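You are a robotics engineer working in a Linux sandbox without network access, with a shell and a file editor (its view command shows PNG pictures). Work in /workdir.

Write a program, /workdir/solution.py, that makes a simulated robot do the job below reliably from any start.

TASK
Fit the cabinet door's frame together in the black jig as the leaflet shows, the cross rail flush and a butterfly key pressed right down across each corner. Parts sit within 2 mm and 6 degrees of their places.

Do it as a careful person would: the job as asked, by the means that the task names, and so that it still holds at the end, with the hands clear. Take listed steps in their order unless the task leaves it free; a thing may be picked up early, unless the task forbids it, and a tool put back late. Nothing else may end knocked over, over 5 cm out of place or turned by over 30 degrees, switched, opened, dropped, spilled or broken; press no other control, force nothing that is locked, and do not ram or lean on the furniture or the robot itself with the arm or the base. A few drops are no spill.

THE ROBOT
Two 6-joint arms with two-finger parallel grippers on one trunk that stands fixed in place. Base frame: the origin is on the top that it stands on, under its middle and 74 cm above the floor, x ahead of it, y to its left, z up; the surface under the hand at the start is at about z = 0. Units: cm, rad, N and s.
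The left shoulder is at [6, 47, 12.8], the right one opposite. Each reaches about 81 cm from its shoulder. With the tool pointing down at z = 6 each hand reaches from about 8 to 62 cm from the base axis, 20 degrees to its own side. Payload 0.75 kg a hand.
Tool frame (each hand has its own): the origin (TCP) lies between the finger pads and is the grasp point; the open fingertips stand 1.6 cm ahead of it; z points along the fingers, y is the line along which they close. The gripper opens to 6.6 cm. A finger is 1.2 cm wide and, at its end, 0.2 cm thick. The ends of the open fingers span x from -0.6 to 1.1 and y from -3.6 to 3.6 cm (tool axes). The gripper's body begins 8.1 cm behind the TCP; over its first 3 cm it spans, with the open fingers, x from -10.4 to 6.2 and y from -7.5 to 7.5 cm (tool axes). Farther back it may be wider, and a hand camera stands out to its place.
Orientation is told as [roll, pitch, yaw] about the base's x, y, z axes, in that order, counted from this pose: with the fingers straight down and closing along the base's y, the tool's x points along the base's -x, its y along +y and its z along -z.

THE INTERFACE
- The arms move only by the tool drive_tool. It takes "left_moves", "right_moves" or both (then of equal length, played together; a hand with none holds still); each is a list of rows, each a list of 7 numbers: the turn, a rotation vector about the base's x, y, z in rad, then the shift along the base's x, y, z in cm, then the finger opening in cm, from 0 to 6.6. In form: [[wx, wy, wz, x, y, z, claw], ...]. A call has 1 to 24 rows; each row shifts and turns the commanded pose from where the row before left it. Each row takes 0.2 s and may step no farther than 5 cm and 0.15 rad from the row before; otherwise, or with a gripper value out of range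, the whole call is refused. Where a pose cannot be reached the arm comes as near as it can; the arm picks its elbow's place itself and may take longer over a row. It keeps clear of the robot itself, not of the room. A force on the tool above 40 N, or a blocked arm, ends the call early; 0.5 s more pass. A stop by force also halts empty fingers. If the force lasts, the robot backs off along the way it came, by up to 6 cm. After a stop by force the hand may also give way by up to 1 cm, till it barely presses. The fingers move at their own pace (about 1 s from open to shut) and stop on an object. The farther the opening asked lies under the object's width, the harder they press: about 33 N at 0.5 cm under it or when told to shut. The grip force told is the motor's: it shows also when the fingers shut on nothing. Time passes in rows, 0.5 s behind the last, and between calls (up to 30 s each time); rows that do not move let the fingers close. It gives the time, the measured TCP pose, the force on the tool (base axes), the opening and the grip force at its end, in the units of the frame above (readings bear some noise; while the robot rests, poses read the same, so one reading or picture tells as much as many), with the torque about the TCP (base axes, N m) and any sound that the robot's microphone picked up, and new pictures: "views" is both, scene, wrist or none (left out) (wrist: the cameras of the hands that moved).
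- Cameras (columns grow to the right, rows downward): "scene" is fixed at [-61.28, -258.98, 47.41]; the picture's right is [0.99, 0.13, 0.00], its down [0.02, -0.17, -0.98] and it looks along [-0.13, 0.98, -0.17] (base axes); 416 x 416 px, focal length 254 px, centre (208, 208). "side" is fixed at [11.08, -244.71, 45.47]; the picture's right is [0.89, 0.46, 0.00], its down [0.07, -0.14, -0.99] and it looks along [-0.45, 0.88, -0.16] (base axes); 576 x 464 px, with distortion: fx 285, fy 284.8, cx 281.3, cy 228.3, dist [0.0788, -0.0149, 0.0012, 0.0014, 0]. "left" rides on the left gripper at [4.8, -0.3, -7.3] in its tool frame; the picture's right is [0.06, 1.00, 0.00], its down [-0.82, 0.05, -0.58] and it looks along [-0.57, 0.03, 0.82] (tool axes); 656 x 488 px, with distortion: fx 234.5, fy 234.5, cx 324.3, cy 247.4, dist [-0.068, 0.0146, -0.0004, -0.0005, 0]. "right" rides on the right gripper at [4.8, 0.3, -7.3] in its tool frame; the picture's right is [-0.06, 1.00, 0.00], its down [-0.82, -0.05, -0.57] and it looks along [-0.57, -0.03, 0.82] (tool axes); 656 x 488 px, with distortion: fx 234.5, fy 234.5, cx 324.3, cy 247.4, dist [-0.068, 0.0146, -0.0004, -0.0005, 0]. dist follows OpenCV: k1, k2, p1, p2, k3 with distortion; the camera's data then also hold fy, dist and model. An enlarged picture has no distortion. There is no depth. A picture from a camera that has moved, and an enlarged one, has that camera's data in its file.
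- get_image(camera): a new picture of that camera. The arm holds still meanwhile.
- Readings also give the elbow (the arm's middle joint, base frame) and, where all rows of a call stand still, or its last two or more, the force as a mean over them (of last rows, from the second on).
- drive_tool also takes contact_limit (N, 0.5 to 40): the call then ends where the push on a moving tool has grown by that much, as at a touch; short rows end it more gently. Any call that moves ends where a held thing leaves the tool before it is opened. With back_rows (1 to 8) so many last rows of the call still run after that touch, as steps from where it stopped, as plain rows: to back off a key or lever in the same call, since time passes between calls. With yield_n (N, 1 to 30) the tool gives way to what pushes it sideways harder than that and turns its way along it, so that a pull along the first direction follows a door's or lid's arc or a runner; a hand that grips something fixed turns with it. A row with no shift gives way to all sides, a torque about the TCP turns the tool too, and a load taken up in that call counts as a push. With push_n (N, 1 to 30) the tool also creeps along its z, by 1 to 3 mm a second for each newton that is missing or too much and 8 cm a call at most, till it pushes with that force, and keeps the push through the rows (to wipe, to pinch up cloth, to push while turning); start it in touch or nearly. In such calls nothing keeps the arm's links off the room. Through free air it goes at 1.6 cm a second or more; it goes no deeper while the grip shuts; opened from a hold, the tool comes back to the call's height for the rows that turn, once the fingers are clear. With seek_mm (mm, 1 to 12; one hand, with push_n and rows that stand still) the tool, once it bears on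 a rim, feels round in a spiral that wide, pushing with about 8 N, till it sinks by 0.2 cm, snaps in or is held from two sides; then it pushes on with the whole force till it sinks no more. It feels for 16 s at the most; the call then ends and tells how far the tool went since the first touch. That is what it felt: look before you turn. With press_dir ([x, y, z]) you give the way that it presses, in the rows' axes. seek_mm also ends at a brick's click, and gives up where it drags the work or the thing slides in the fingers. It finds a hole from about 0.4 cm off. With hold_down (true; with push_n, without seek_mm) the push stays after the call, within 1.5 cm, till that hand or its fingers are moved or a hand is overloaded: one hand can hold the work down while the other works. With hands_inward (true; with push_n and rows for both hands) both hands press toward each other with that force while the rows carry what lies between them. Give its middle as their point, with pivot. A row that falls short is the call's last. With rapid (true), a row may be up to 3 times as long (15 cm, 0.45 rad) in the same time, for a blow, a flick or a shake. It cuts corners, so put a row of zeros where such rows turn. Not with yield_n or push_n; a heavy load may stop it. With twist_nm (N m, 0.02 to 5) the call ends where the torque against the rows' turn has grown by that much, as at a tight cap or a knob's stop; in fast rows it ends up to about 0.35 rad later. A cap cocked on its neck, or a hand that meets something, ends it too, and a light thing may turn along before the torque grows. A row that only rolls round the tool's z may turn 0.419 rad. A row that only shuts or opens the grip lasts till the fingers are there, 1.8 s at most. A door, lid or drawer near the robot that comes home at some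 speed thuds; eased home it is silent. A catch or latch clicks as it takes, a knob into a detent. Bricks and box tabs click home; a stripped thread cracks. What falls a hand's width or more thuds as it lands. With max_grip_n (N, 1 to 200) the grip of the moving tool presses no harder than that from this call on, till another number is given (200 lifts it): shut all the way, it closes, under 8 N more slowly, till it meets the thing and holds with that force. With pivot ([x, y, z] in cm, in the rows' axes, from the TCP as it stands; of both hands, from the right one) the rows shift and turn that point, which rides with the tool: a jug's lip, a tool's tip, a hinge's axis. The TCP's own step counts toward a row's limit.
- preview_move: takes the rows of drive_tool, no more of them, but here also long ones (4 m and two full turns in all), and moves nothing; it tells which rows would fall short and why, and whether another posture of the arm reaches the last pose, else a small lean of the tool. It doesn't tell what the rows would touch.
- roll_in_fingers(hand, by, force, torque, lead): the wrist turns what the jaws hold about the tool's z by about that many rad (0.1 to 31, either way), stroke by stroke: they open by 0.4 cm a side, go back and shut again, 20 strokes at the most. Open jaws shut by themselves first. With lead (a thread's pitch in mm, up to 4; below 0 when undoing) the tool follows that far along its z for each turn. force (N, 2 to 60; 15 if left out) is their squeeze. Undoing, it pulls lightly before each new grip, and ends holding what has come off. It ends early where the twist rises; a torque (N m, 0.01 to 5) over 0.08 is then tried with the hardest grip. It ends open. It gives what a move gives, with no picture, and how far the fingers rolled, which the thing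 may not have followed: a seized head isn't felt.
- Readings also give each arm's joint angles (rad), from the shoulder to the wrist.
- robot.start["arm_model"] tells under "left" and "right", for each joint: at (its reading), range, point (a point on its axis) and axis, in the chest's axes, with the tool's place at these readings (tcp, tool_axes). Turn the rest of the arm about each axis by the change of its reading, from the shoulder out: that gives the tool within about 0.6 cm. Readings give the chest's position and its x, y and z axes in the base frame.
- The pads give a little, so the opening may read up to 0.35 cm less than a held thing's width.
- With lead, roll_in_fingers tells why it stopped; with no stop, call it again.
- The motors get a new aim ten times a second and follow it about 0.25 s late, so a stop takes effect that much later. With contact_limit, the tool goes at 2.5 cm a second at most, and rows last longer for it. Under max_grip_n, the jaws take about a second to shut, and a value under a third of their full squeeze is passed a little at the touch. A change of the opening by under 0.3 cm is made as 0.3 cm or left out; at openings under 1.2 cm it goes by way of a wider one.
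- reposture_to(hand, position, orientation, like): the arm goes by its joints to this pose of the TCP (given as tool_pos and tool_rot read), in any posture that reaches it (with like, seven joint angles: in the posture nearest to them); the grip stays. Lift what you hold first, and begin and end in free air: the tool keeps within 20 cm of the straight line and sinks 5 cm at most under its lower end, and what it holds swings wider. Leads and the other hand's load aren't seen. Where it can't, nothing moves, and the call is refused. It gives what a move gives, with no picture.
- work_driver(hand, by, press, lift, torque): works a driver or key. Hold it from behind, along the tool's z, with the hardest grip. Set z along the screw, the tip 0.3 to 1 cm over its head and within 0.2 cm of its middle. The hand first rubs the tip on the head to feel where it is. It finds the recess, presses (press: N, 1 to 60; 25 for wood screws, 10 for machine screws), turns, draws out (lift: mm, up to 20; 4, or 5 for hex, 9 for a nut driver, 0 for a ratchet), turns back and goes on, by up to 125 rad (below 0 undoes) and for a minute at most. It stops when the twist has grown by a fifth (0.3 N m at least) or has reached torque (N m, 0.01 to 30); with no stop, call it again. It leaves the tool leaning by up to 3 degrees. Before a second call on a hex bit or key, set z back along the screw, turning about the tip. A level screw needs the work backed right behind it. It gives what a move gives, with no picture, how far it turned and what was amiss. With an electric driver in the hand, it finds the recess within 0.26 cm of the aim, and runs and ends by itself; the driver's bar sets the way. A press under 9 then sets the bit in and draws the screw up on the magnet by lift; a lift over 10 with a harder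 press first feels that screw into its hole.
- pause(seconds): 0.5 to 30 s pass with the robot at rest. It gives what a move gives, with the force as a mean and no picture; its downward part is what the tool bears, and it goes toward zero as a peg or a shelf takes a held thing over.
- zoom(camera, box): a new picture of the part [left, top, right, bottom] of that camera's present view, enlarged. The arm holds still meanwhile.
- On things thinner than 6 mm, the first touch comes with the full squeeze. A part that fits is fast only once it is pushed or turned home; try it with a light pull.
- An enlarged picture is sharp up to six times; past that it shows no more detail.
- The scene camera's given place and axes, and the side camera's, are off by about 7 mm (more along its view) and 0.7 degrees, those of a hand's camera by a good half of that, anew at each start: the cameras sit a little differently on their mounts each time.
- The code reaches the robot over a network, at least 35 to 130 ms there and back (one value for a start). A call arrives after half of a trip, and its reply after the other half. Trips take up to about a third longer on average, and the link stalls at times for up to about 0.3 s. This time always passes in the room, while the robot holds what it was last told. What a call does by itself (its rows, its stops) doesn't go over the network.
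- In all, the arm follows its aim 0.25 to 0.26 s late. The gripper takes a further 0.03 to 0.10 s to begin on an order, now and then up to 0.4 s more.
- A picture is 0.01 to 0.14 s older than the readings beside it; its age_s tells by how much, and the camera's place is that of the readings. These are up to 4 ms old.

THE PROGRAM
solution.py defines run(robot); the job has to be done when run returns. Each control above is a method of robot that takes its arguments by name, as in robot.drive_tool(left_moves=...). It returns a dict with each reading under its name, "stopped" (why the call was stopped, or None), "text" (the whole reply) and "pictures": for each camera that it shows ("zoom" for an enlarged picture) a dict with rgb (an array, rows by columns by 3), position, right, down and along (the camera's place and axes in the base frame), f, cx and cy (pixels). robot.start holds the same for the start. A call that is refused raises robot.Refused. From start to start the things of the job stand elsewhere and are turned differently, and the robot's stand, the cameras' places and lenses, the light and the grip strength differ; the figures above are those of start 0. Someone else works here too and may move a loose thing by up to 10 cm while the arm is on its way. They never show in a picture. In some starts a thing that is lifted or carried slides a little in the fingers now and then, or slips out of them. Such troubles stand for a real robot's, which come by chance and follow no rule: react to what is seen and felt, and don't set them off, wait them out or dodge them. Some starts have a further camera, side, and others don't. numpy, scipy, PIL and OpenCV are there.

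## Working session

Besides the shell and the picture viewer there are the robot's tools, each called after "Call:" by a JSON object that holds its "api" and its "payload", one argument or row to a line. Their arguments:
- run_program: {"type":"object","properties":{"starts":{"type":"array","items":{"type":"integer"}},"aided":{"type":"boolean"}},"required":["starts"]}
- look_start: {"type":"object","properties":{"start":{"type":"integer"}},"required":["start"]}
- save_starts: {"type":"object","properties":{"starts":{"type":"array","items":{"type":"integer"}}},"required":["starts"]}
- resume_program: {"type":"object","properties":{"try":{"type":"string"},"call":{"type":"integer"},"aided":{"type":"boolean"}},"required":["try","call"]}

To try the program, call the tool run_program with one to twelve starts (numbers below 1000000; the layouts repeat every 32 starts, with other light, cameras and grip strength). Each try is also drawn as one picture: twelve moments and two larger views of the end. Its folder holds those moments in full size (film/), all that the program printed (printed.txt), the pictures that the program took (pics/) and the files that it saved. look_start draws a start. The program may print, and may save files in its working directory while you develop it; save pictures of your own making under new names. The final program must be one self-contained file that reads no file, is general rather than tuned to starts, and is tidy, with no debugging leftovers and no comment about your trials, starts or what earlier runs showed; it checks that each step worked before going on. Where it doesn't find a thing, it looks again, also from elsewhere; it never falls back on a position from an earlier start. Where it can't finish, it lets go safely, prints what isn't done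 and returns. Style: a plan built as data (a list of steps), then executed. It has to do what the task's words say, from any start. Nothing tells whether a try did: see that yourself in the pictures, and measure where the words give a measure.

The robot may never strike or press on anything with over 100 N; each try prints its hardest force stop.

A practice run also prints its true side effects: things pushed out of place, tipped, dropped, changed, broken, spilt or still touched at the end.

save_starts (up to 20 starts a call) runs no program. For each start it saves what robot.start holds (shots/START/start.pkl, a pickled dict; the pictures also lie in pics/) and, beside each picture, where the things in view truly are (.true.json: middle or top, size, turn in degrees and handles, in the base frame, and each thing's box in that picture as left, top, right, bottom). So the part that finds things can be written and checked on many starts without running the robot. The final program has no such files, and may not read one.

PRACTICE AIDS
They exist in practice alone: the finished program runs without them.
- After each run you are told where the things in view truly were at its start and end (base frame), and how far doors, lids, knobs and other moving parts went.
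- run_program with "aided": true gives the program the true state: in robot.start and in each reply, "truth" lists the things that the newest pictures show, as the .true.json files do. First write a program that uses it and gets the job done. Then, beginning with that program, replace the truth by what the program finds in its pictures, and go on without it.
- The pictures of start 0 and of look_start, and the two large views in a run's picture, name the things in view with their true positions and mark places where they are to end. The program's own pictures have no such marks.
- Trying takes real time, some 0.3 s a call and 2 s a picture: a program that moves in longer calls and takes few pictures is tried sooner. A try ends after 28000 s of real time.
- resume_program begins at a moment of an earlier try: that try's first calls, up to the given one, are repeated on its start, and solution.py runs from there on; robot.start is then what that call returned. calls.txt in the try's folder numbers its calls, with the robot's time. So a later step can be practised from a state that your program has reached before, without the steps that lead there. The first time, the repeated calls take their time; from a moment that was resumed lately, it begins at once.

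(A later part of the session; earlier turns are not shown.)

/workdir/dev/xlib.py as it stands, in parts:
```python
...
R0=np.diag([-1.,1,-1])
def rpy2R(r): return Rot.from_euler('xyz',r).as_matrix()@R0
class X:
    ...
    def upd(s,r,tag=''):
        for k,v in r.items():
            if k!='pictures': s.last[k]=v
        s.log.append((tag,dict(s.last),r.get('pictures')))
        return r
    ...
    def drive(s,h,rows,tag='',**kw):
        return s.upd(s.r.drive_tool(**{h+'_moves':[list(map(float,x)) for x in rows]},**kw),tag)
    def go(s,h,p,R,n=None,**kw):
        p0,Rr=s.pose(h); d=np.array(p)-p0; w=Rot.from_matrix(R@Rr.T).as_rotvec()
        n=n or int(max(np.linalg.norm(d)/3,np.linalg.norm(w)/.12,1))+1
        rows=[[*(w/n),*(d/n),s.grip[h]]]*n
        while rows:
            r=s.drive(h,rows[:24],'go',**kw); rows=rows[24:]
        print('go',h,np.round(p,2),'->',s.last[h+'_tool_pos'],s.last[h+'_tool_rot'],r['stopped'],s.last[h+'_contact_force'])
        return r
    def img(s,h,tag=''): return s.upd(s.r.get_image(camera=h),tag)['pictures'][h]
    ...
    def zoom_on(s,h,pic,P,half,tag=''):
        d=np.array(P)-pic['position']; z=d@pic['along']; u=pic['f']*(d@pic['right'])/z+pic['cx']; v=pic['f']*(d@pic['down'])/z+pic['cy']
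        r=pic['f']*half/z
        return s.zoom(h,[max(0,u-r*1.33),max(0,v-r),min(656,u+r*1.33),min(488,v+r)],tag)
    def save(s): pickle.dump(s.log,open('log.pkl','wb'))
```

```bash
cd /workdir; cat dev/xlib.py > solution.py; cat >> solution.py <<'E'
def look(x,h,P,dist,yaw,pitch,tag,half,tiles=(),roll=0):
    R=Rot.from_euler('z',yaw).as_matrix()@Rot.from_euler('xy',[roll,pitch]).as_matrix()@R0
    cam=np.array([4.8,0.3 if h=='right' else -.3,-7.3])
    al=np.array([-0.25,0,0.97])
    p=np.array(P)-R@(al*dist)-R@cam
    x.go(h,p,R); x.drive(h,[[0]*6+[6.6]]*2)
    pic=x.img(h,tag)
    if half: x.zoom_on(h,pic,P,half,tag)
    for Q,hh in tiles: x.zoom_on(h,pic,Q,hh,tag)
    return pic
def run(robot):
    x=X(robot); t0=time.time()
    x.go('left',[28,22,18],rpy2R([0,0,0]))
    J=np.array([36.5,-3.5,1.5])
    for yaw,pitch,roll,dist in [(0,.25,0,26),(1.2,0,0,26),(-1.2,0,0,26),(2.6,0,0,24)]:
        if yaw>2: x.go('right',[33,-12,18],rpy2R([0,0,.6]))
        look(x,'right',J,dist,yaw,pitch,'jig',0,[(J+[a*6,b*9,0],6.5) for a in (-1,1) for b in (-1,1)],roll)
    x.go('right',[33,-22,18],rpy2R([0,0,.6]))
    for yaw,pitch in [(0,.25),(1.5,-.2),(-1.3,-.2)]:
        look(x,'right',[28,-26,1],18,yaw,pitch,'side',0,[([28+7*a,-26,1],3.5) for a in (-1,1)])
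    for yaw,pitch in [(0,.25),(1.1,-.5),(-1.3,-.5),(2.0,-.3)]:
        look(x,'right',[25.3,-38.2,1],15,yaw,pitch,'key',2.6)
    for yaw,pitch in [(0,.25),(1.1,-.2),(-1.3,-.2)]:
        look(x,'left',[34.6,17.5,1],22,yaw,pitch,'rail',0,[([34.6+10.5*a,17.5,1],3.5) for a in (-1,0,1)])
    for yaw,pitch in [(0,.25),(-1.5,-.4),(0.9,-.2),(-2.6,-.3)]:
        if yaw<-2: x.go('left',[25,30,18],rpy2R([0,0,-.6]))
        look(x,'left',[28.7,37.5,1],20,yaw,pitch,'cross',0,[([28.7+6*a,37.5,1],3.) for a in (-1,1)])
    print(time.time()-t0)
    x.save()
E
```

```text
(no output)
```

Call:
{"api": "run_program", "payload": {
  "starts": [0],
  "aided": true
}}

```text
start 0: the program ran to its end; ended at 95 s after 102 calls; force stops 0; side effects: none; picture: runs/005_start0/film.png
truly, at the start (base frame, cm): long maple rail middle [34.6, 17.5, 0.9], turned 175.0 degrees; long maple rail middle [37.6, 25.2, 0.9], turned 1.0 degrees; short maple side middle [28.0, -26.0, 0.9], turned -5.0 degrees; short maple side middle [39.4, -33.7, 0.9], turned 172.0 degrees; walnut cross rail middle [28.7, 37.5, 0.9], turned 178.0 degrees; walnut butterfly key middle [25.3, -38.2, 1.0], turned 110.0 degrees; walnut butterfly key middle [22.2, -44.6, 1.0], turned 51.0 degrees; walnut butterfly key middle [35.6, -47.4, 1.0], turned 120.0 degrees; walnut butterfly key middle [43.2, -39.6, 1.0], turned 5.0 degrees; cabinet door leaflet middle [62.0, -3.3, 13.3], turned -89.0 degrees
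truly, at the end (base frame, cm): long maple rail middle [34.6, 17.5, 0.9], turned 175.0 degrees; long maple rail middle [37.6, 25.2, 0.9], turned 1.0 degrees; short maple side middle [28.0, -26.0, 0.9], turned -5.0 degrees; short maple side middle [39.4, -33.7, 0.9], turned 172.0 degrees; walnut cross rail middle [28.7, 37.5, 0.9], turned 178.0 degrees; walnut butterfly key middle [25.3, -38.2, 1.0], turned 110.0 degrees; walnut butterfly key middle [22.2, -44.6, 1.0], turned 51.0 degrees; walnut butterfly key middle [35.6, -47.4, 1.0], turned 120.0 degrees; walnut butterfly key middle [43.2, -39.6, 1.0], turned 5.0 degrees; new sanding sleeve middle [31.0, 43.5, 3.8], turned -90.0 degrees; worn sanding sleeve middle [38.0, 61.0, 12.4], turned -90.0 degrees
go left [28 22 18] -> [27.9, 21.78, 18.4] [0.0, 0.003, 0.002] None [4.8, -6.1, 0.5]
go right [39.29 -3.8  19.28] -> [38.5, -6.71, 18.65] [-0.021, 0.231, 0.0] None [2.3, 0.7, -0.2]
go right [36.16 -5.19 19.42] -> [36.4, -5.08, 19.21] [0.037, 0.014, 1.185] None [11.9, 15.3, 5.4]
go right [35.6  -2.02 19.42] -> [35.59, -2.72, 20.41] [-0.026, -0.035, -0.885] None [-2.5, -5.3, -0.2]
go right [ 33 -12  18] -> [32.8, -11.75, 17.87] [0.021, 0.041, 0.593] None [7.5, 10.8, 2.3]
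go right [37.68 -3.86 17.48] -> [37.84, -4.2, 17.82] [0.04, -0.037, 2.594] None [-9.8, -13.4, -5.5]
go right [ 33 -22  18] -> [32.99, -21.78, 18.03] [-0.031, 0.032, 0.621] None [7.0, 6.3, 2.8]
go right [ 30.8  -26.3   10.77] -> [30.73, -26.37, 11.56] [-0.004, 0.227, 0.0] None [0.0, 1.6, 3.1]
go right [ 28.18 -27.74  11.02] -> [28.14, -27.75, 10.81] [0.019, -0.185, 1.487] None [5.2, 4.3, 0.6]
go right [ 27.25 -24.42  11.02] -> [27.01, -24.75, 11.11] [-0.034, -0.227, -1.279] None [-1.8, -2.3, -0.5]
go right [ 28.11 -38.5    7.76] -> [28.3, -38.2, 8.09] [0.007, 0.258, -0.019] None [0.9, 0.6, 2.4]
go right [ 24.41 -40.61   7.87] -> [24.54, -40.65, 7.87] [0.003, -0.494, 1.1] None [5.2, 1.0, 1.3]
go right [ 24.33 -35.82   7.87] -> [24.09, -36.15, 7.61] [-0.023, -0.506, -1.274] None [-3.3, -4.9, -1.1]
go right [ 26.05 -39.11   8.24] -> [24.86, -37.29, 7.91] [0.085, -0.461, -2.414] None [-3.9, -1.9, -2.1]
go left [37.4  17.8  14.78] -> [37.21, 18.07, 14.75] [-0.003, 0.251, 0.004] None [-8.2, 6.4, -2.8]
go left [32.76 14.54 14.62] -> [32.82, 14.72, 14.5] [0.011, -0.223, 1.088] None [-5.0, 9.2, -1.7]
go left [33.96 20.93 14.62] -> [33.69, 20.57, 14.42] [-0.033, -0.166, -1.288] None [-0.6, -1.0, -2.2]
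go left [31.5  37.8  12.77] -> [31.85, 37.59, 13.14] [0.016, 0.241, -0.012] None [7.0, -1.6, 0.6]
go left [28.65 42.41 12.07] -> [28.57, 42.61, 12.29] [-0.016, -0.41, -1.491] None [2.2, -1.7, 1.7]
go left [26.85 35.65 12.82] -> [26.66, 36.01, 12.55] [0.026, -0.206, 0.896] None [-3.4, 4.7, -2.4]
go left [25 30 18] -> [25.11, 30.03, 17.91] [-0.012, 0.019, -0.586] None [-4.6, 3.7, -3.1]
go left [32.08 39.18 12.5 ] -> [31.72, 38.78, 12.52] [-0.016, -0.33, -2.604] None [-7.6, 0.1, -1.0]
61.58378267288208
```

```bash
cd /workdir; cat > tmp/lg.py <<'E'
import pickle,sys,numpy as np
from PIL import Image
def pics(run):
    L=pickle.load(open(f'runs/{run}/log.pkl','rb')); out=[]
    for tag,st,ps in L:
        for c,p in (ps or {}).items():
            p=dict(p); p['tag']=tag; p['cam']=c; p['st']=st; out.append(p)
    return out
def mont(ims,cols,out,sc=1):
    w=int(max(i.shape[1] for i in ims)*sc); h=int(max(i.shape[0] for i in ims)*sc)
    W=Image.new('RGB',(w*cols,h*((len(ims)+cols-1)//cols)))
    for k,i in enumerate(ims):
        I=Image.fromarray(i); W.paste(I.resize((int(I.width*sc),int(I.height*sc)),Image.LANCZOS),((k%cols)*w,(k//cols)*h))
    W.save(out)
E
python3 -c "
import sys; sys.path.insert(0,'tmp')
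from lg import *
P=pics('005_start0')
for i,p in enumerate(P): print(i,p['tag'],p['cam'],end='; ')
mont([P[i]['rgb'] for i in [0,1,2,5,6,9]],3,'tmp/a.png')
mont([p['rgb'] for p in P if p['tag']=='key' and p['cam']=='zoom'],2,'tmp/b.png')
"
```

```text
0 jig right; 1 jig zoom; 2 jig zoom; 3 jig zoom; 4 jig zoom; 5 jig right; 6 jig zoom; 7 jig zoom; 8 jig zoom; 9 jig zoom; 10 jig right; 11 jig zoom; 12 jig zoom; 13 jig zoom; 14 jig zoom; 15 jig right; 16 jig zoom; 17 jig zoom; 18 jig zoom; 19 jig zoom; 20 side right; 21 side zoom; 22 side zoom; 23 side right; 24 side zoom; 25 side zoom; 26 side right; 27 side zoom; 28 side zoom; 29 key right; 30 key zoom; 31 key right; 32 key zoom; 33 key right; 34 key zoom; 35 key right; 36 key zoom; 37 rail left; 38 rail zoom; 39 rail zoom; 40 rail zoom; 41 rail left; 42 rail zoom; 43 rail zoom; 44 rail zoom; 45 rail left; 46 rail zoom; 47 rail zoom; 48 rail zoom; 49 cross left; 50 cross zoom; 51 cross zoom; 52 cross left; 53 cross zoom; 54 cross zoom; 55 cross left; 56 cross zoom; 57 cross zoom; 58 cross left; 59 cross zoom; 60 cross zoom; 
```

View /workdir/tmp/a.png

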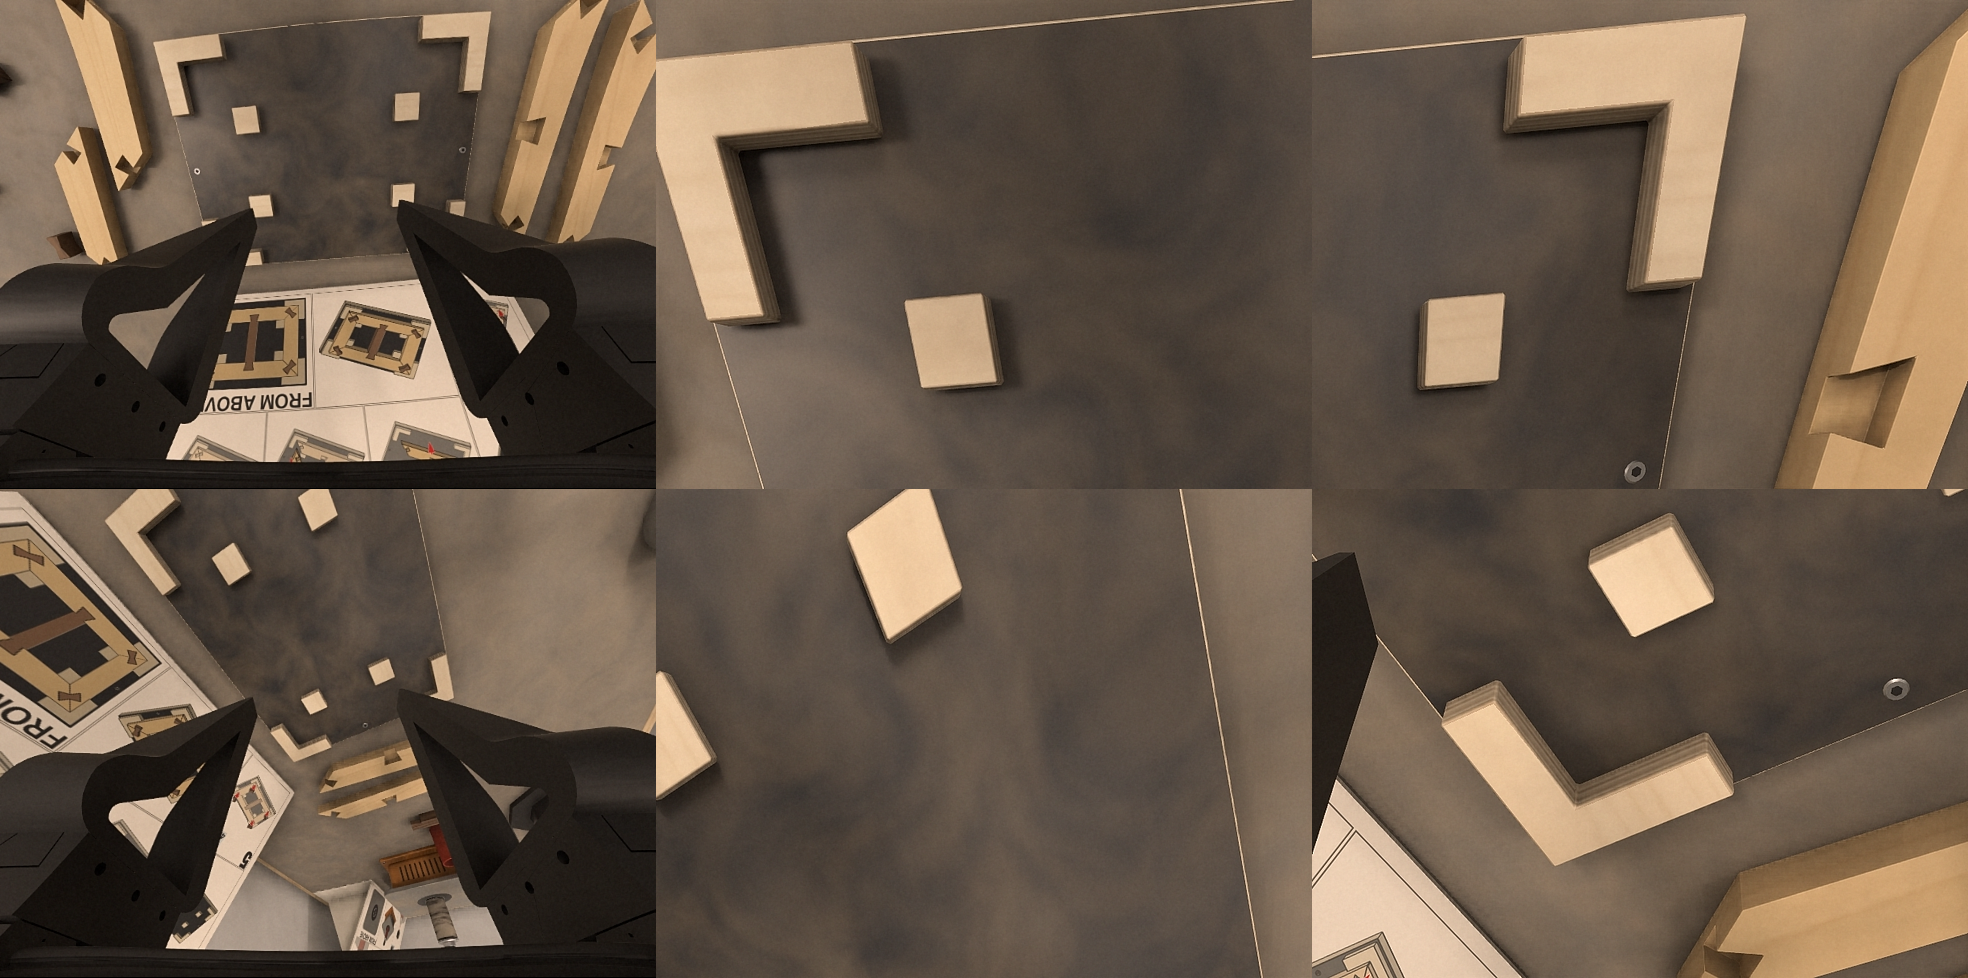

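View /workdir/tmp/b.png

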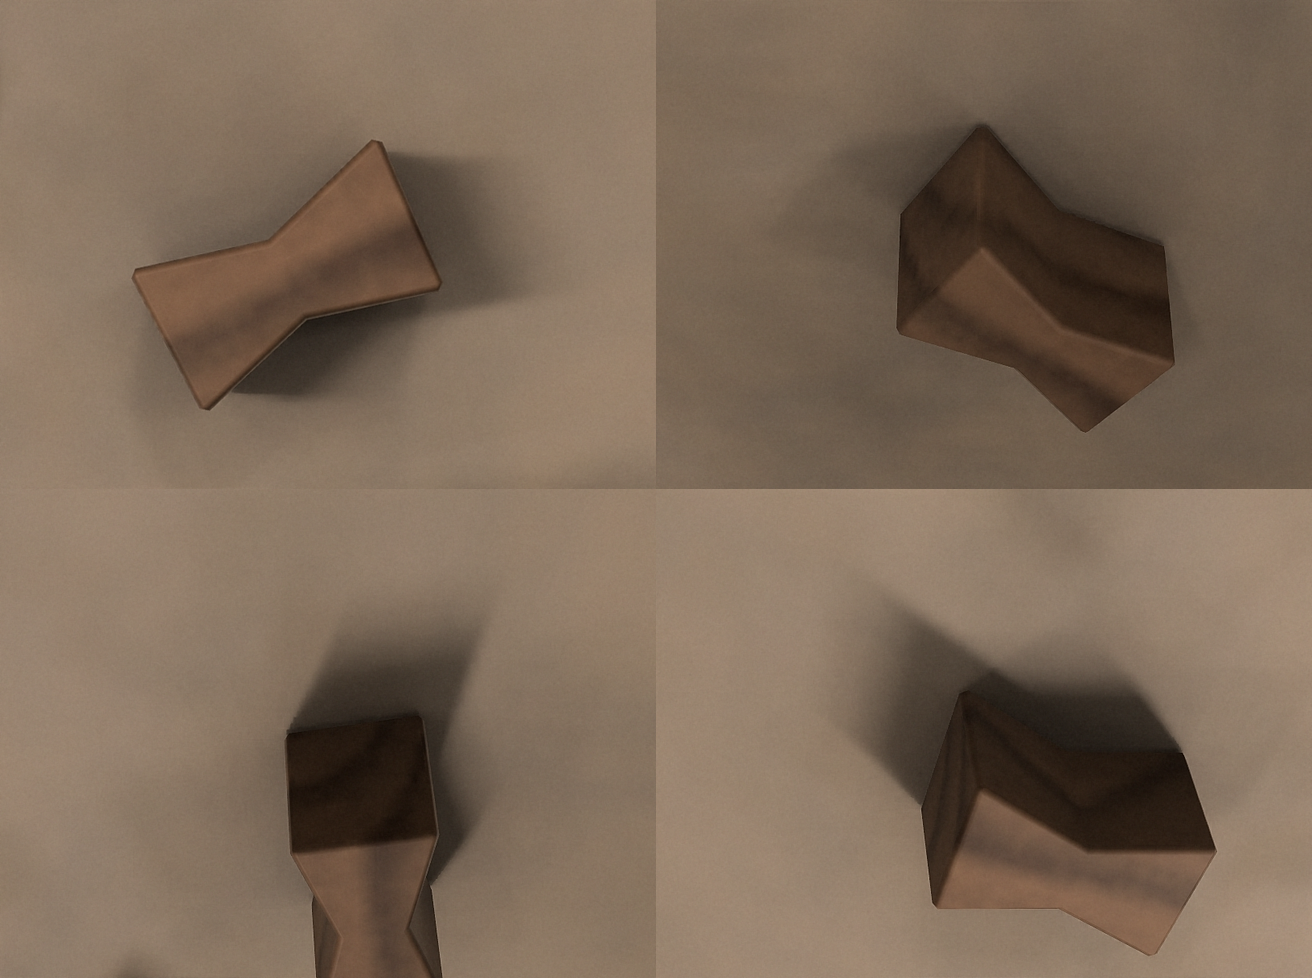

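```bash
cd /workdir; python3 -c "
import sys; sys.path.insert(0,'tmp')
from lg import *
P=pics('005_start0')
mont([P[i]['rgb'] for i in [21,22,24,39,43,47,50,51,53,54,56,59]],3,'tmp/a.png',.9)
"
```

```text
(no output)
```

View /workdir/tmp/a.png

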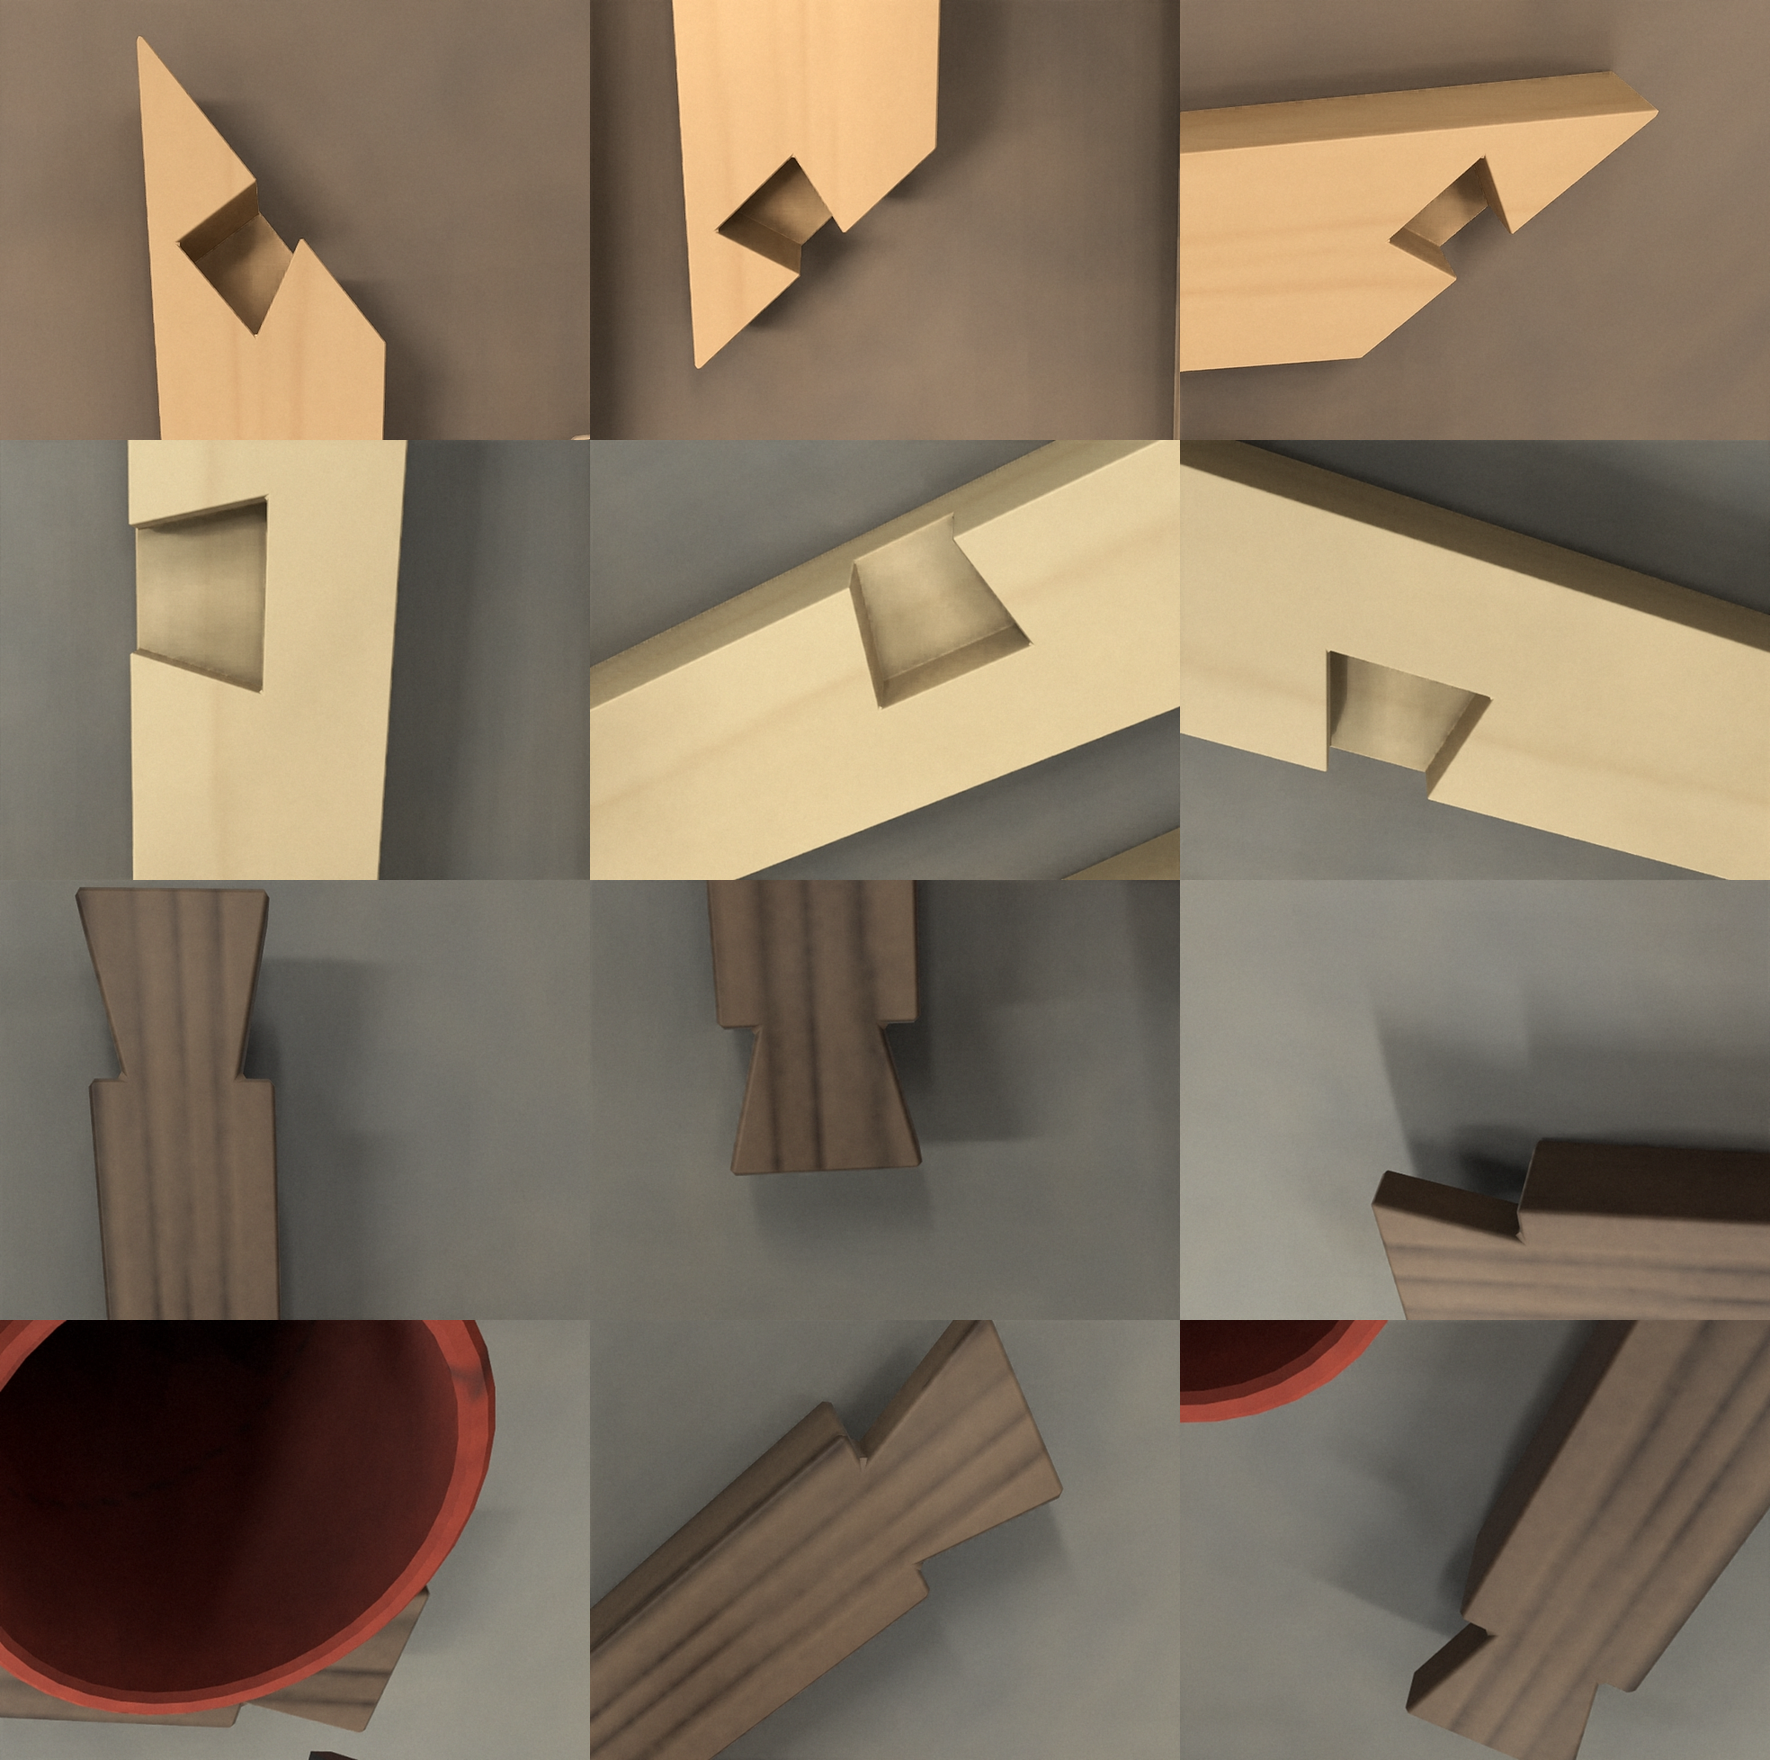

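```bash
cd /workdir; cat > dev/geo0.py <<'E'
import numpy as np, cv2
from scipy.spatial.transform import Rotation
UP=np.array([0,0,1.])
def unit(v): return v/np.maximum(np.linalg.norm(v,axis=-1,keepdims=True),1e-12)
def rot(w): return Rotation.from_rotvec(w).as_matrix()
def rotvec(R): return Rotation.from_matrix(R).as_rotvec()
def frame(R=np.eye(3),p=(0,0,0)):
    T=np.eye(4); T[:3,:3]=R; T[:3,3]=p; return T
def flat(x,y,yaw,z=0.): return frame(rot([0,0,yaw]),(x,y,z))
def inv(T): return frame(T[:3,:3].T,-T[:3,:3].T@T[:3,3])
def apply(T,P): return np.asarray(P)@T[:3,:3].T+T[:3,3]
def twist(v): return frame(rot(v[3:]),v[:3])
def untwist(T): return np.r_[T[:3,3],rotvec(T[:3,:3])]
class Solid:
    def __init__(s,r):
        s.r=r; s.prisms=[]; s.E=[]
    def add(s,poly,z0,z1,top=True,bottom=True,posts=True):
        poly=np.array(poly,float)
        nxt=np.roll(poly,-1,0)
        if np.sum(poly[:,0]*nxt[:,1]-poly[:,1]*nxt[:,0])<0: poly=poly[::-1]; nxt=np.roll(poly,-1,0)
        s.prisms.append((poly,z0,z1))
        d=unit(nxt-poly); n=np.c_[d[:,1],-d[:,0],0*d[:,0]]
        for i,(a,b) in enumerate(zip(poly,nxt)):
            if top: s.E.append(([*a,z1],[*b,z1],n[i],UP))
            if bottom: s.E.append(([*a,z0],[*b,z0],n[i],-UP))
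            if posts and d[i-1,0]*d[i,1]-d[i-1,1]*d[i,0]>0.3: s.E.append(([*a,z0],[*a,z1],n[i-1],n[i]))
        return s
    def done(s):
        s.A,s.B,s.N1,s.N2=(np.array([e[k] for e in s.E],float) for k in range(4)); return s
    def blocks(s,P,C):
        hit=np.zeros(len(P),bool); D=C-P
        dz=np.where(abs(D[:,2])<1e-9,1e-9,D[:,2])
        for poly,z0,z1 in s.prisms:
            ta,tb=(z0-P[:,2])/dz,(z1-P[:,2])/dz
            t0,t1=np.maximum(np.minimum(ta,tb),0),np.minimum(np.maximum(ta,tb),1)
            k=np.flatnonzero(t1>t0)
            a,e=poly,np.roll(poly,-1,0)-poly
            w=a[None]-P[k,None,:2]; d=D[k,None,:2]
            den=d[...,0]*e[:,1]-d[...,1]*e[:,0]; den=np.where(abs(den)<1e-12,1e-12,den)
            t=(w[...,0]*e[:,1]-w[...,1]*e[:,0])/den; u=(w[...,0]*d[...,1]-w[...,1]*d[...,0])/den
            on=(u>=0)&(u<1)&(t>t0[k,None])
            hit[k]|=(on&(t<t1[k,None])).any(1)|(on.sum(1)%2==1)
        return hit
    def points(s,e,t,C):
        A,B,n1,n2=s.A[e],s.B[e],s.N1[e],s.N2[e]
        P=A+(B-A)*t[:,None]; v=unit(C-P); d=unit(B-A)
        f1,f2=(n1*v).sum(1)>0,(n2*v).sum(1)>0
        mid=unit(n1+n2); m=unit(np.cross(d,v)); m*=np.sign((m*mid).sum(1))[:,None]
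        m=np.where((f1&f2)[:,None],mid,m)
        P=P-s.r*(n1+n2)/(1+(n1*n2).sum(1))[:,None]+s.r*m
        return P,d,f1|f2,mid
class Pic:
    def __init__(s,p,off=0.):
        s.rgb=p['rgb']; s.f=p['f']; s.c=np.array([p['cx'],p['cy']])-off; s.k=np.array(p.get('dist',np.zeros(5)))
        s.T=frame(Rotation.from_matrix(np.c_[p['right'],p['down'],p['along']]).as_matrix(),p['position'])
        s.img=cv2.GaussianBlur(np.log(s.rgb.astype(np.float32)+20),(0,0),.7)
    def px(s,P):
        x=P[...,:2]/np.maximum(P[...,2:],1e-3); r2=(x*x).sum(-1,keepdims=True); k1,k2,p1,p2,k3=s.k
        xy=x[...,:1]*x[...,1:]
        return s.f*(x*(1+r2*(k1+r2*(k2+r2*k3)))+2*xy*np.array([p1,p2])+(r2+2*x*x)*np.array([p2,p1]))+s.c
    def at(s,uv):
        return cv2.remap(s.img,uv[...,0].astype(np.float32),uv[...,1].astype(np.float32),cv2.INTER_LINEAR,borderMode=cv2.BORDER_REPLICATE)
def samples(S,T,pic,step=5):
    C=inv(T)[:3,3]
    a,b=pic.px(apply(T,S.A)),pic.px(apply(T,S.B)); L=np.minimum(np.linalg.norm(a-b,axis=1),3000)
    n=np.floor(L/step).astype(int); e=np.repeat(np.arange(len(n)),n)
    t=(np.arange(len(e))-np.repeat(np.cumsum(n)-n,n)+1)/(n[e]+1)
    P,d,face,mid=S.points(e,t,C)
    Pc=apply(T,P); uv=pic.px(Pc); h,w=pic.rgb.shape[:2]
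    ok=face&(Pc[:,2]>1)&(uv[:,0]>4)&(uv[:,0]<w-5)&(uv[:,1]>4)&(uv[:,1]<h-5)
    ok[ok]=~S.blocks(P[ok]+mid[ok]*(.03+S.r),C)
    tg=unit(pic.px(apply(T,P+.01*d))-uv)
    return e[ok],t[ok],P[ok],uv[ok],np.c_[-tg[ok,1],tg[ok,0]]
def search(pic,uv,n,R):
    s=np.arange(-R-1,R+1.01,.5); tg=np.c_[n[:,1],-n[:,0]]
    prof=sum(pic.at(uv[:,None]+n[:,None]*s[:,None]+o*tg[:,None]) for o in (-1.5,0,1.5))/3
    g=np.linalg.norm(prof[:,2:]-prof[:,:-2],axis=2); s=s[1:-1]
    pk=(g[:,1:-1]>=g[:,:-2])&(g[:,1:-1]>=g[:,2:])
    k=np.argmax(pk*np.minimum(g[:,1:-1],.2+.2*g[:,1:-1])*np.exp(-(s[1:-1]/R)**2),1)+1; i=np.arange(len(k))
    a,b,c=g[i,k-1],g[i,k],g[i,k+1]
    off=s[k]+.25*np.clip((a-c)/np.minimum(a-2*b+c,-1e-6),-1,1)
    return off,b*pk.any(1)
def draw(pic,S,T,sc=1):
    im=cv2.resize(pic.rgb,None,fx=sc,fy=sc,interpolation=cv2.INTER_CUBIC).copy()
    for u in samples(S,T,pic,5)[3]: cv2.circle(im,tuple(np.round(((u+.5)*sc-.5)*16).astype(int)),12,(0,255,0),-1,cv2.LINE_AA,4)
    return im
def fit(S,T,pics,Rs=(10,6,4,3,2),sig=None):
    for R in Rs:
        M=[]
        for p in pics:
            e,t,P,uv,n=samples(S,T,p)
            if not len(e): continue
            Rp=max(2,R*(p.f/234)**.7)
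            off,g=search(p,uv,n,Rp); k=g>.025
            M.append((p,P[k],uv[k]+n[k]*off[k,None],n[k],Rp))
        res=lambda T:np.concatenate([((p.px(apply(T,P))-q)*n).sum(1)/Rp for p,P,q,n,Rp in M])
        for it in range(4):
            r=res(T); J=np.stack([(res(T@twist(np.eye(6)[i]*1e-4))-r)/1e-4 for i in range(6)],1)
            w=1/(1+(r/.25)**2)**2
            T=T@twist(-np.linalg.solve(J.T@(J*w[:,None])+np.diag([.01,.01,.01,5,5,5]),J.T@(w*r)))
    return T,np.median(abs(r)),len(r)
def coarse(S,T,p,rng=40):
    """slide the projected outline over the picture"""
    g=cv2.GaussianBlur(p.img,(0,0),1.2); gx,gy=cv2.Sobel(g,-1,1,0),cv2.Sobel(g,-1,0,1)
    best=(-1,)
    c=T[:3,3]
    for a in np.radians(np.arange(-8,9,2)):
      for sc in (.95,1,1.05):
        T1=T@flat(0,0,a); T1[:3,3]*=sc
        e,t,P,uv,n=samples(S,T1,p,4)
        if len(e)<10: continue
        o=np.stack(np.meshgrid(np.arange(-rng,rng+1,2),np.arange(-rng,rng+1,2)),-1).reshape(-1,2)
        q=(uv[:,None]+o[None]).astype(np.float32)
        G=cv2.remap(gx,q[...,0],q[...,1],1)*n[:,None,:1]+cv2.remap(gy,q[...,0],q[...,1],1)*n[:,None,1:]
        s=np.minimum(np.linalg.norm(G,axis=2),.8).mean(0); k=s.argmax()
        if s[k]>best[0]: best=(s[k],T1,P,uv+o[k],uv)
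    _,T1,P,q,uv=best
    r0=unit(np.r_[(uv.mean(0)-p.c)/p.f,1]); r1=unit(np.r_[(q.mean(0)-p.c)/p.f,1])
    return frame(rot(np.cross(r0,r1)))@T1
E
cat > tmp/rect.py <<'E'
import sys; sys.path[:0]=['tmp','dev']
from lg import *; from geo0 import *
P=pics('005_start0')
def rect(p,x0,x1,y0,y1,z,ppc):
    X,Y=np.meshgrid(np.arange(x1,x0,-1/ppc),np.arange(y1,y0,-1/ppc),indexing='ij')
    uv=p.px(apply(inv(p.T),np.stack([X,Y,0*X+z],-1))).astype(np.float32)
    im=cv2.remap(p.rgb,uv[...,0],uv[...,1],1)
    for x in range(int(x0),int(x1)+1,5): cv2.line(im,(0,int((x1-x)*ppc)),(2000,int((x1-x)*ppc)),(0,255,0)); cv2.putText(im,str(x),(0,int((x1-x)*ppc)),0,.5,(255,255,0))
    for y in range(int(y0),int(y1)+1,5): cv2.line(im,(int((y1-y)*ppc),0),(int((y1-y)*ppc),2000),(0,255,0)); cv2.putText(im,str(y),(int((y1-y)*ppc),15),0,.5,(255,255,0))
    return im
d=pickle.load(open('shots/0/start.pkl','rb'))
mont([rect(Pic(p),20,55,-25,20,2.2,20) for p in (P[0],d['pictures']['left'])],2,'tmp/a.png')
E
python3 tmp/rect.py
```

```text
(no output)
```

View /workdir/tmp/a.png

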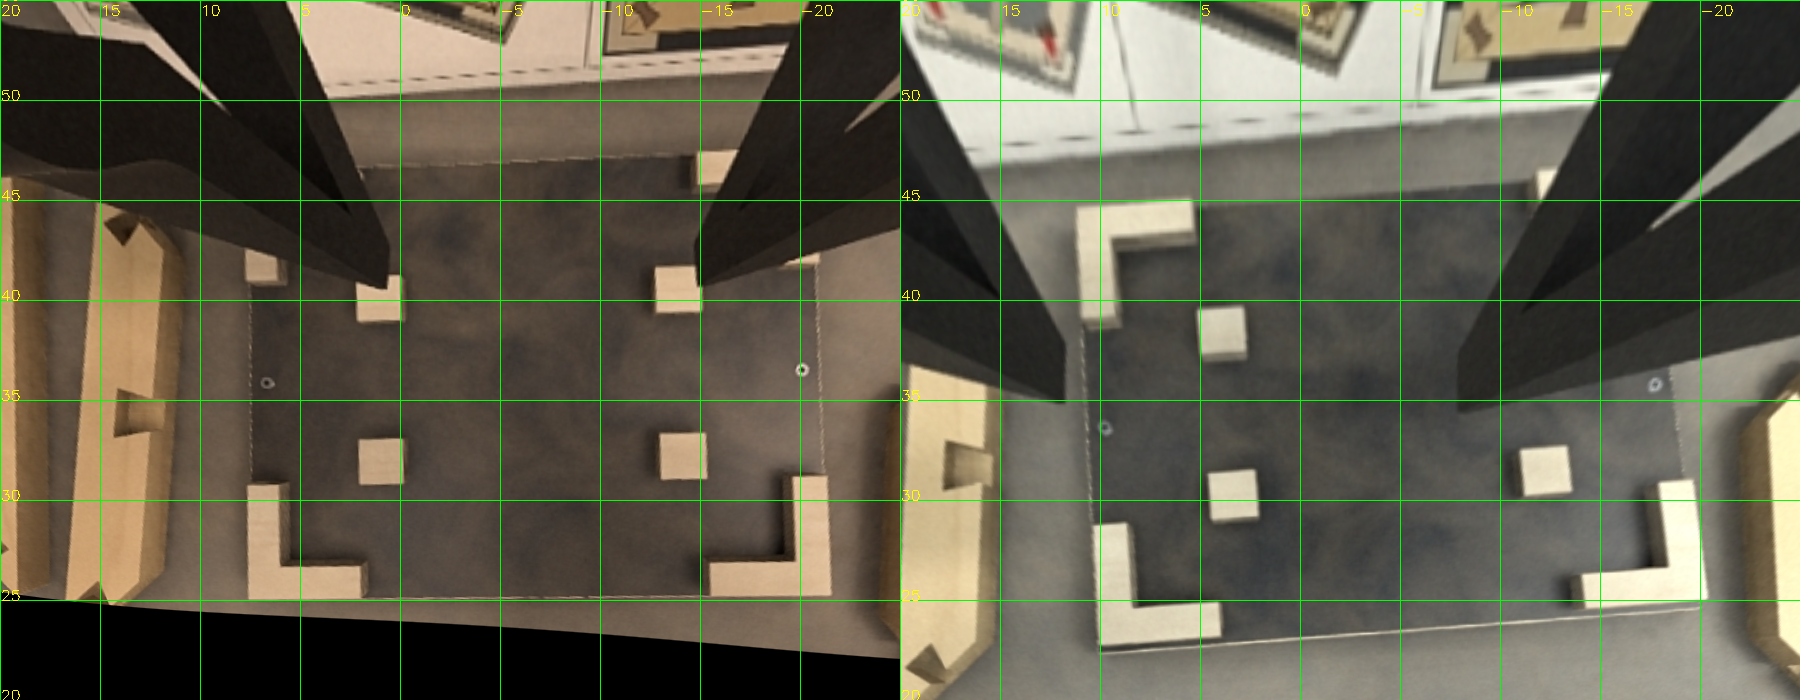

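```bash
cd /workdir; cat > tmp/ba.py <<'E'
import sys; sys.path[:0]=['tmp','dev']
from lg import *; from geo0 import *
from scipy.optimize import least_squares
np.set_printoptions(precision=3,suppress=True,linewidth=150)
P=pics('005_start0')
def groups(tag,off=0.):
    G=[]
    for p in P:
        if p['tag']!=tag: continue
        if p['cam']!='zoom': G.append([])
        G[-1].append(Pic(p,off))
    return G
def jig(q):
    S=Solid(q['r'])
    for a in (-1,1):
        for b in (-1,1):
            ax,ay,w,lx,ly=(q[k] for k in 'ax ay w lx ly'.split())
            S.add(np.array([[ax,ay],[ax-lx,ay],[ax-lx,ay+w],[ax+w,ay+w],[ax+w,ay-ly],[ax,ay-ly]])*[a,b],0,q['h'])
            sx,sy,s=q['sx'],q['sy'],q['s']
            S.add(np.array([[sx,sy],[sx-s,sy],[sx-s,sy-s],[sx,sy-s]])*[a,b],0,q['h2'])
    return S.done()
def rail(q):
    S=Solid(q['r']); L,W,H,d=q['L']/2,q['W']/2,q['H'],q['d']
    def end(sg):
        c=np.array([L-W+q['sh']*.7071,q['sh']*.7071*q['o']]); m=np.array([1,q['o']])*.7071; n=np.array([-1,q['o']])*.7071
        pts=[[L,W*q['o']],c+m*q['kw']/2,c+m*q['ke']/2+n*q['kl'],c-m*q['ke']/2+n*q['kl'],c-m*q['kw']/2,[L-2*W,-W*q['o']]]
        return np.array(pts)*[sg,1]
    o=q['o']; mid=[]
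    if 'dw' in q: mid=[[q['dw']/2,-W*o],[q['de']/2,(-W+q['dl'])*o],[-q['de']/2,(-W+q['dl'])*o],[-q['dw']/2,-W*o]]
    top=np.array([*end(1),*mid,*end(-1)[::-1]])
    S.add(top,H-d,H,bottom=False)
    S.add(top[[0,5,-6,-1]],0,H-d,top=False)
    lips=[(1,4),(-5,-2)]+([(6,9)] if mid else [])
    for i,j in lips:
        dd=unit(top[j]-top[i]); n=np.array([dd[1],-dd[0],0]); n*=np.sign(n[:2]@top[i])
        S.E.append(([*top[i],H-d],[*top[j],H-d],n,UP))
    return S.done()
def key(q):
    l,e,w=q['L']/2,q['e']/2,q['w']/2
    return Solid(q['r']).add([[l,e],[0,w],[-l,e],[-l,-e],[0,-w],[l,-e]],0,q['H']).done()
def cross(q):
    l,b,W,w,e=q['L']/2,q['b']/2,q['W']/2,q['w']/2,q['e']/2
    h=np.array([[l,e],[b,w],[b,W],[-b,W],[-b,w],[-l,e]])
    S=Solid(q['r']).add([*h,*-h],q['H']-q['d'],q['H'],bottom=False)
    S.add([[b,W],[-b,W],[-b,-W],[b,-W]],0,q['H']-q['d'],top=False)
    for sg in(1,-1):
        n0=len(S.E); S.add(np.array([[b,w],[l,e],[l,-e],[b,-w]])*sg,q['H']-q['d'],q['H'],top=False,posts=False)
    return S.done()
def bundle(mk,q,free,G,Ts,its=4):
    q=dict(q)
    for it in range(its):
        S=mk(q); M=[]
        for gi,(g,T) in enumerate(zip(G,Ts)):
            for p in g:
                e,t,Pp,uv,n=samples(S,T,p)
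                if not len(e): continue
                R=max(2,[3,2,1.5,1.2,1.2,1,1][it]*(p.f/234)**.8)
                off,gg=search(p,uv,n,R); k=gg>.04
                M.append((gi,p,e[k],t[k],uv[k]+n[k]*off[k,None],n[k]))
        def res(v):
            S=mk({**q,**dict(zip(free,v))}); TT=[T@twist(v[len(free)+6*i:][:6]) for i,T in enumerate(Ts)]
            return np.concatenate([((p.px(apply(TT[gi],S.points(e,t,inv(Ts[gi])[:3,3])[0]))-u)*n).sum(1) for gi,p,e,t,u,n in M])
        s=least_squares(res,np.r_[[q[k] for k in free],np.zeros(6*len(Ts))],loss='cauchy',f_scale=.5,x_scale='jac',max_nfev=15)
        q.update(zip(free,s.x)); Ts=[T@twist(s.x[len(free)+6*i:][:6]) for i,T in enumerate(Ts)]
    print({k:round(float(v),3) for k,v in q.items()},'med',np.median(abs(s.fun)),len(s.fun))
    return q,Ts
def start(S,G,W):
    Ts=[]
    for g in G:
        T=coarse(S,inv(g[0].T)@W,g[0]); T,_,_=fit(S,T,g[:1]); T,m,n=fit(S,T,g,(5,3,2)); Ts.append(T)
        print(untwist(g[0].T@T),m,n)
    return Ts
if __name__=='__main__':
    G=groups('jig',float(sys.argv[1]))
    q=dict(r=.04,ax=9.55,ay=13.05,w=1.6,lx=4.2,ly=4.2,h=1.,sx=5.45,sy=8.95,s=2.3,h2=.8)
    Ts=start(jig(q),G,flat(35.5,-5,.03,1.2))
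    q,Ts=bundle(jig,q,'r ax w lx ly h sx sy s h2'.split(),G,Ts,6)
    for g,T in zip(G,Ts): print(untwist(g[0].T@T))
    S=jig(q); mont([draw(g[0],S,T) for g,T in zip(G,Ts)]+[draw(G[0][2],S,Ts[0]),draw(G[1][4],S,Ts[1])],3,'tmp/a.png')
E
time python3 tmp/ba.py 0;python3 tmp/ba.py 0.5
```

```text
[36.284 -6.381  0.629 -0.036  0.027  0.023] 0.28127095927024376 1453
[36.254 -6.146  0.658 -0.041  0.028  0.022] 0.19981147672716723 1395
[36.55  -6.953  1.037 -0.04   0.001  0.018] 0.26051393995042016 1025
[35.746 -6.361  0.861 -0.052  0.027  0.021] 0.2432960076257044 1581
{'r': 0.154, 'ax': 9.542, 'ay': 13.05, 'w': 1.794, 'lx': 4.238, 'ly': 4.238, 'h': 1.094, 'sx': 5.491, 'sy': 9.0, 's': 2.423, 'h2': 0.89} med 0.21541154565612966 5583
[36.296 -6.375  0.561 -0.037  0.023  0.023]
[36.23  -6.107  0.579 -0.046  0.026  0.021]
[36.549 -7.069  0.896 -0.033  0.003  0.017]
[35.711 -6.359  0.759 -0.052  0.024  0.02 ]
[36.301 -6.348  0.653 -0.038  0.025  0.023] 0.2515368292842177 1482
[36.239 -6.123  0.674 -0.042  0.028  0.022] 0.196174066458431 1405
[36.588 -6.947  1.131 -0.033  0.002  0.017] 0.2550180801682526 1001
[35.717 -6.372  0.87  -0.052  0.026  0.021] 0.2234023597571075 1573
{'r': 0.151, 'ax': 9.543, 'ay': 13.05, 'w': 1.793, 'lx': 4.24, 'ly': 4.237, 'h': 1.092, 'sx': 5.489, 'sy': 8.998, 's': 2.422, 'h2': 0.891} med 0.19023420385034123 5566
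[36.311 -6.361  0.568 -0.037  0.023  0.023]
[36.222 -6.091  0.587 -0.045  0.026  0.021]
[36.584 -7.02   0.97  -0.033  0.003  0.017]
[35.694 -6.364  0.77  -0.052  0.024  0.02 ]
real	0m14.680s
user	0m20.790s
sys	0m0.436s
```

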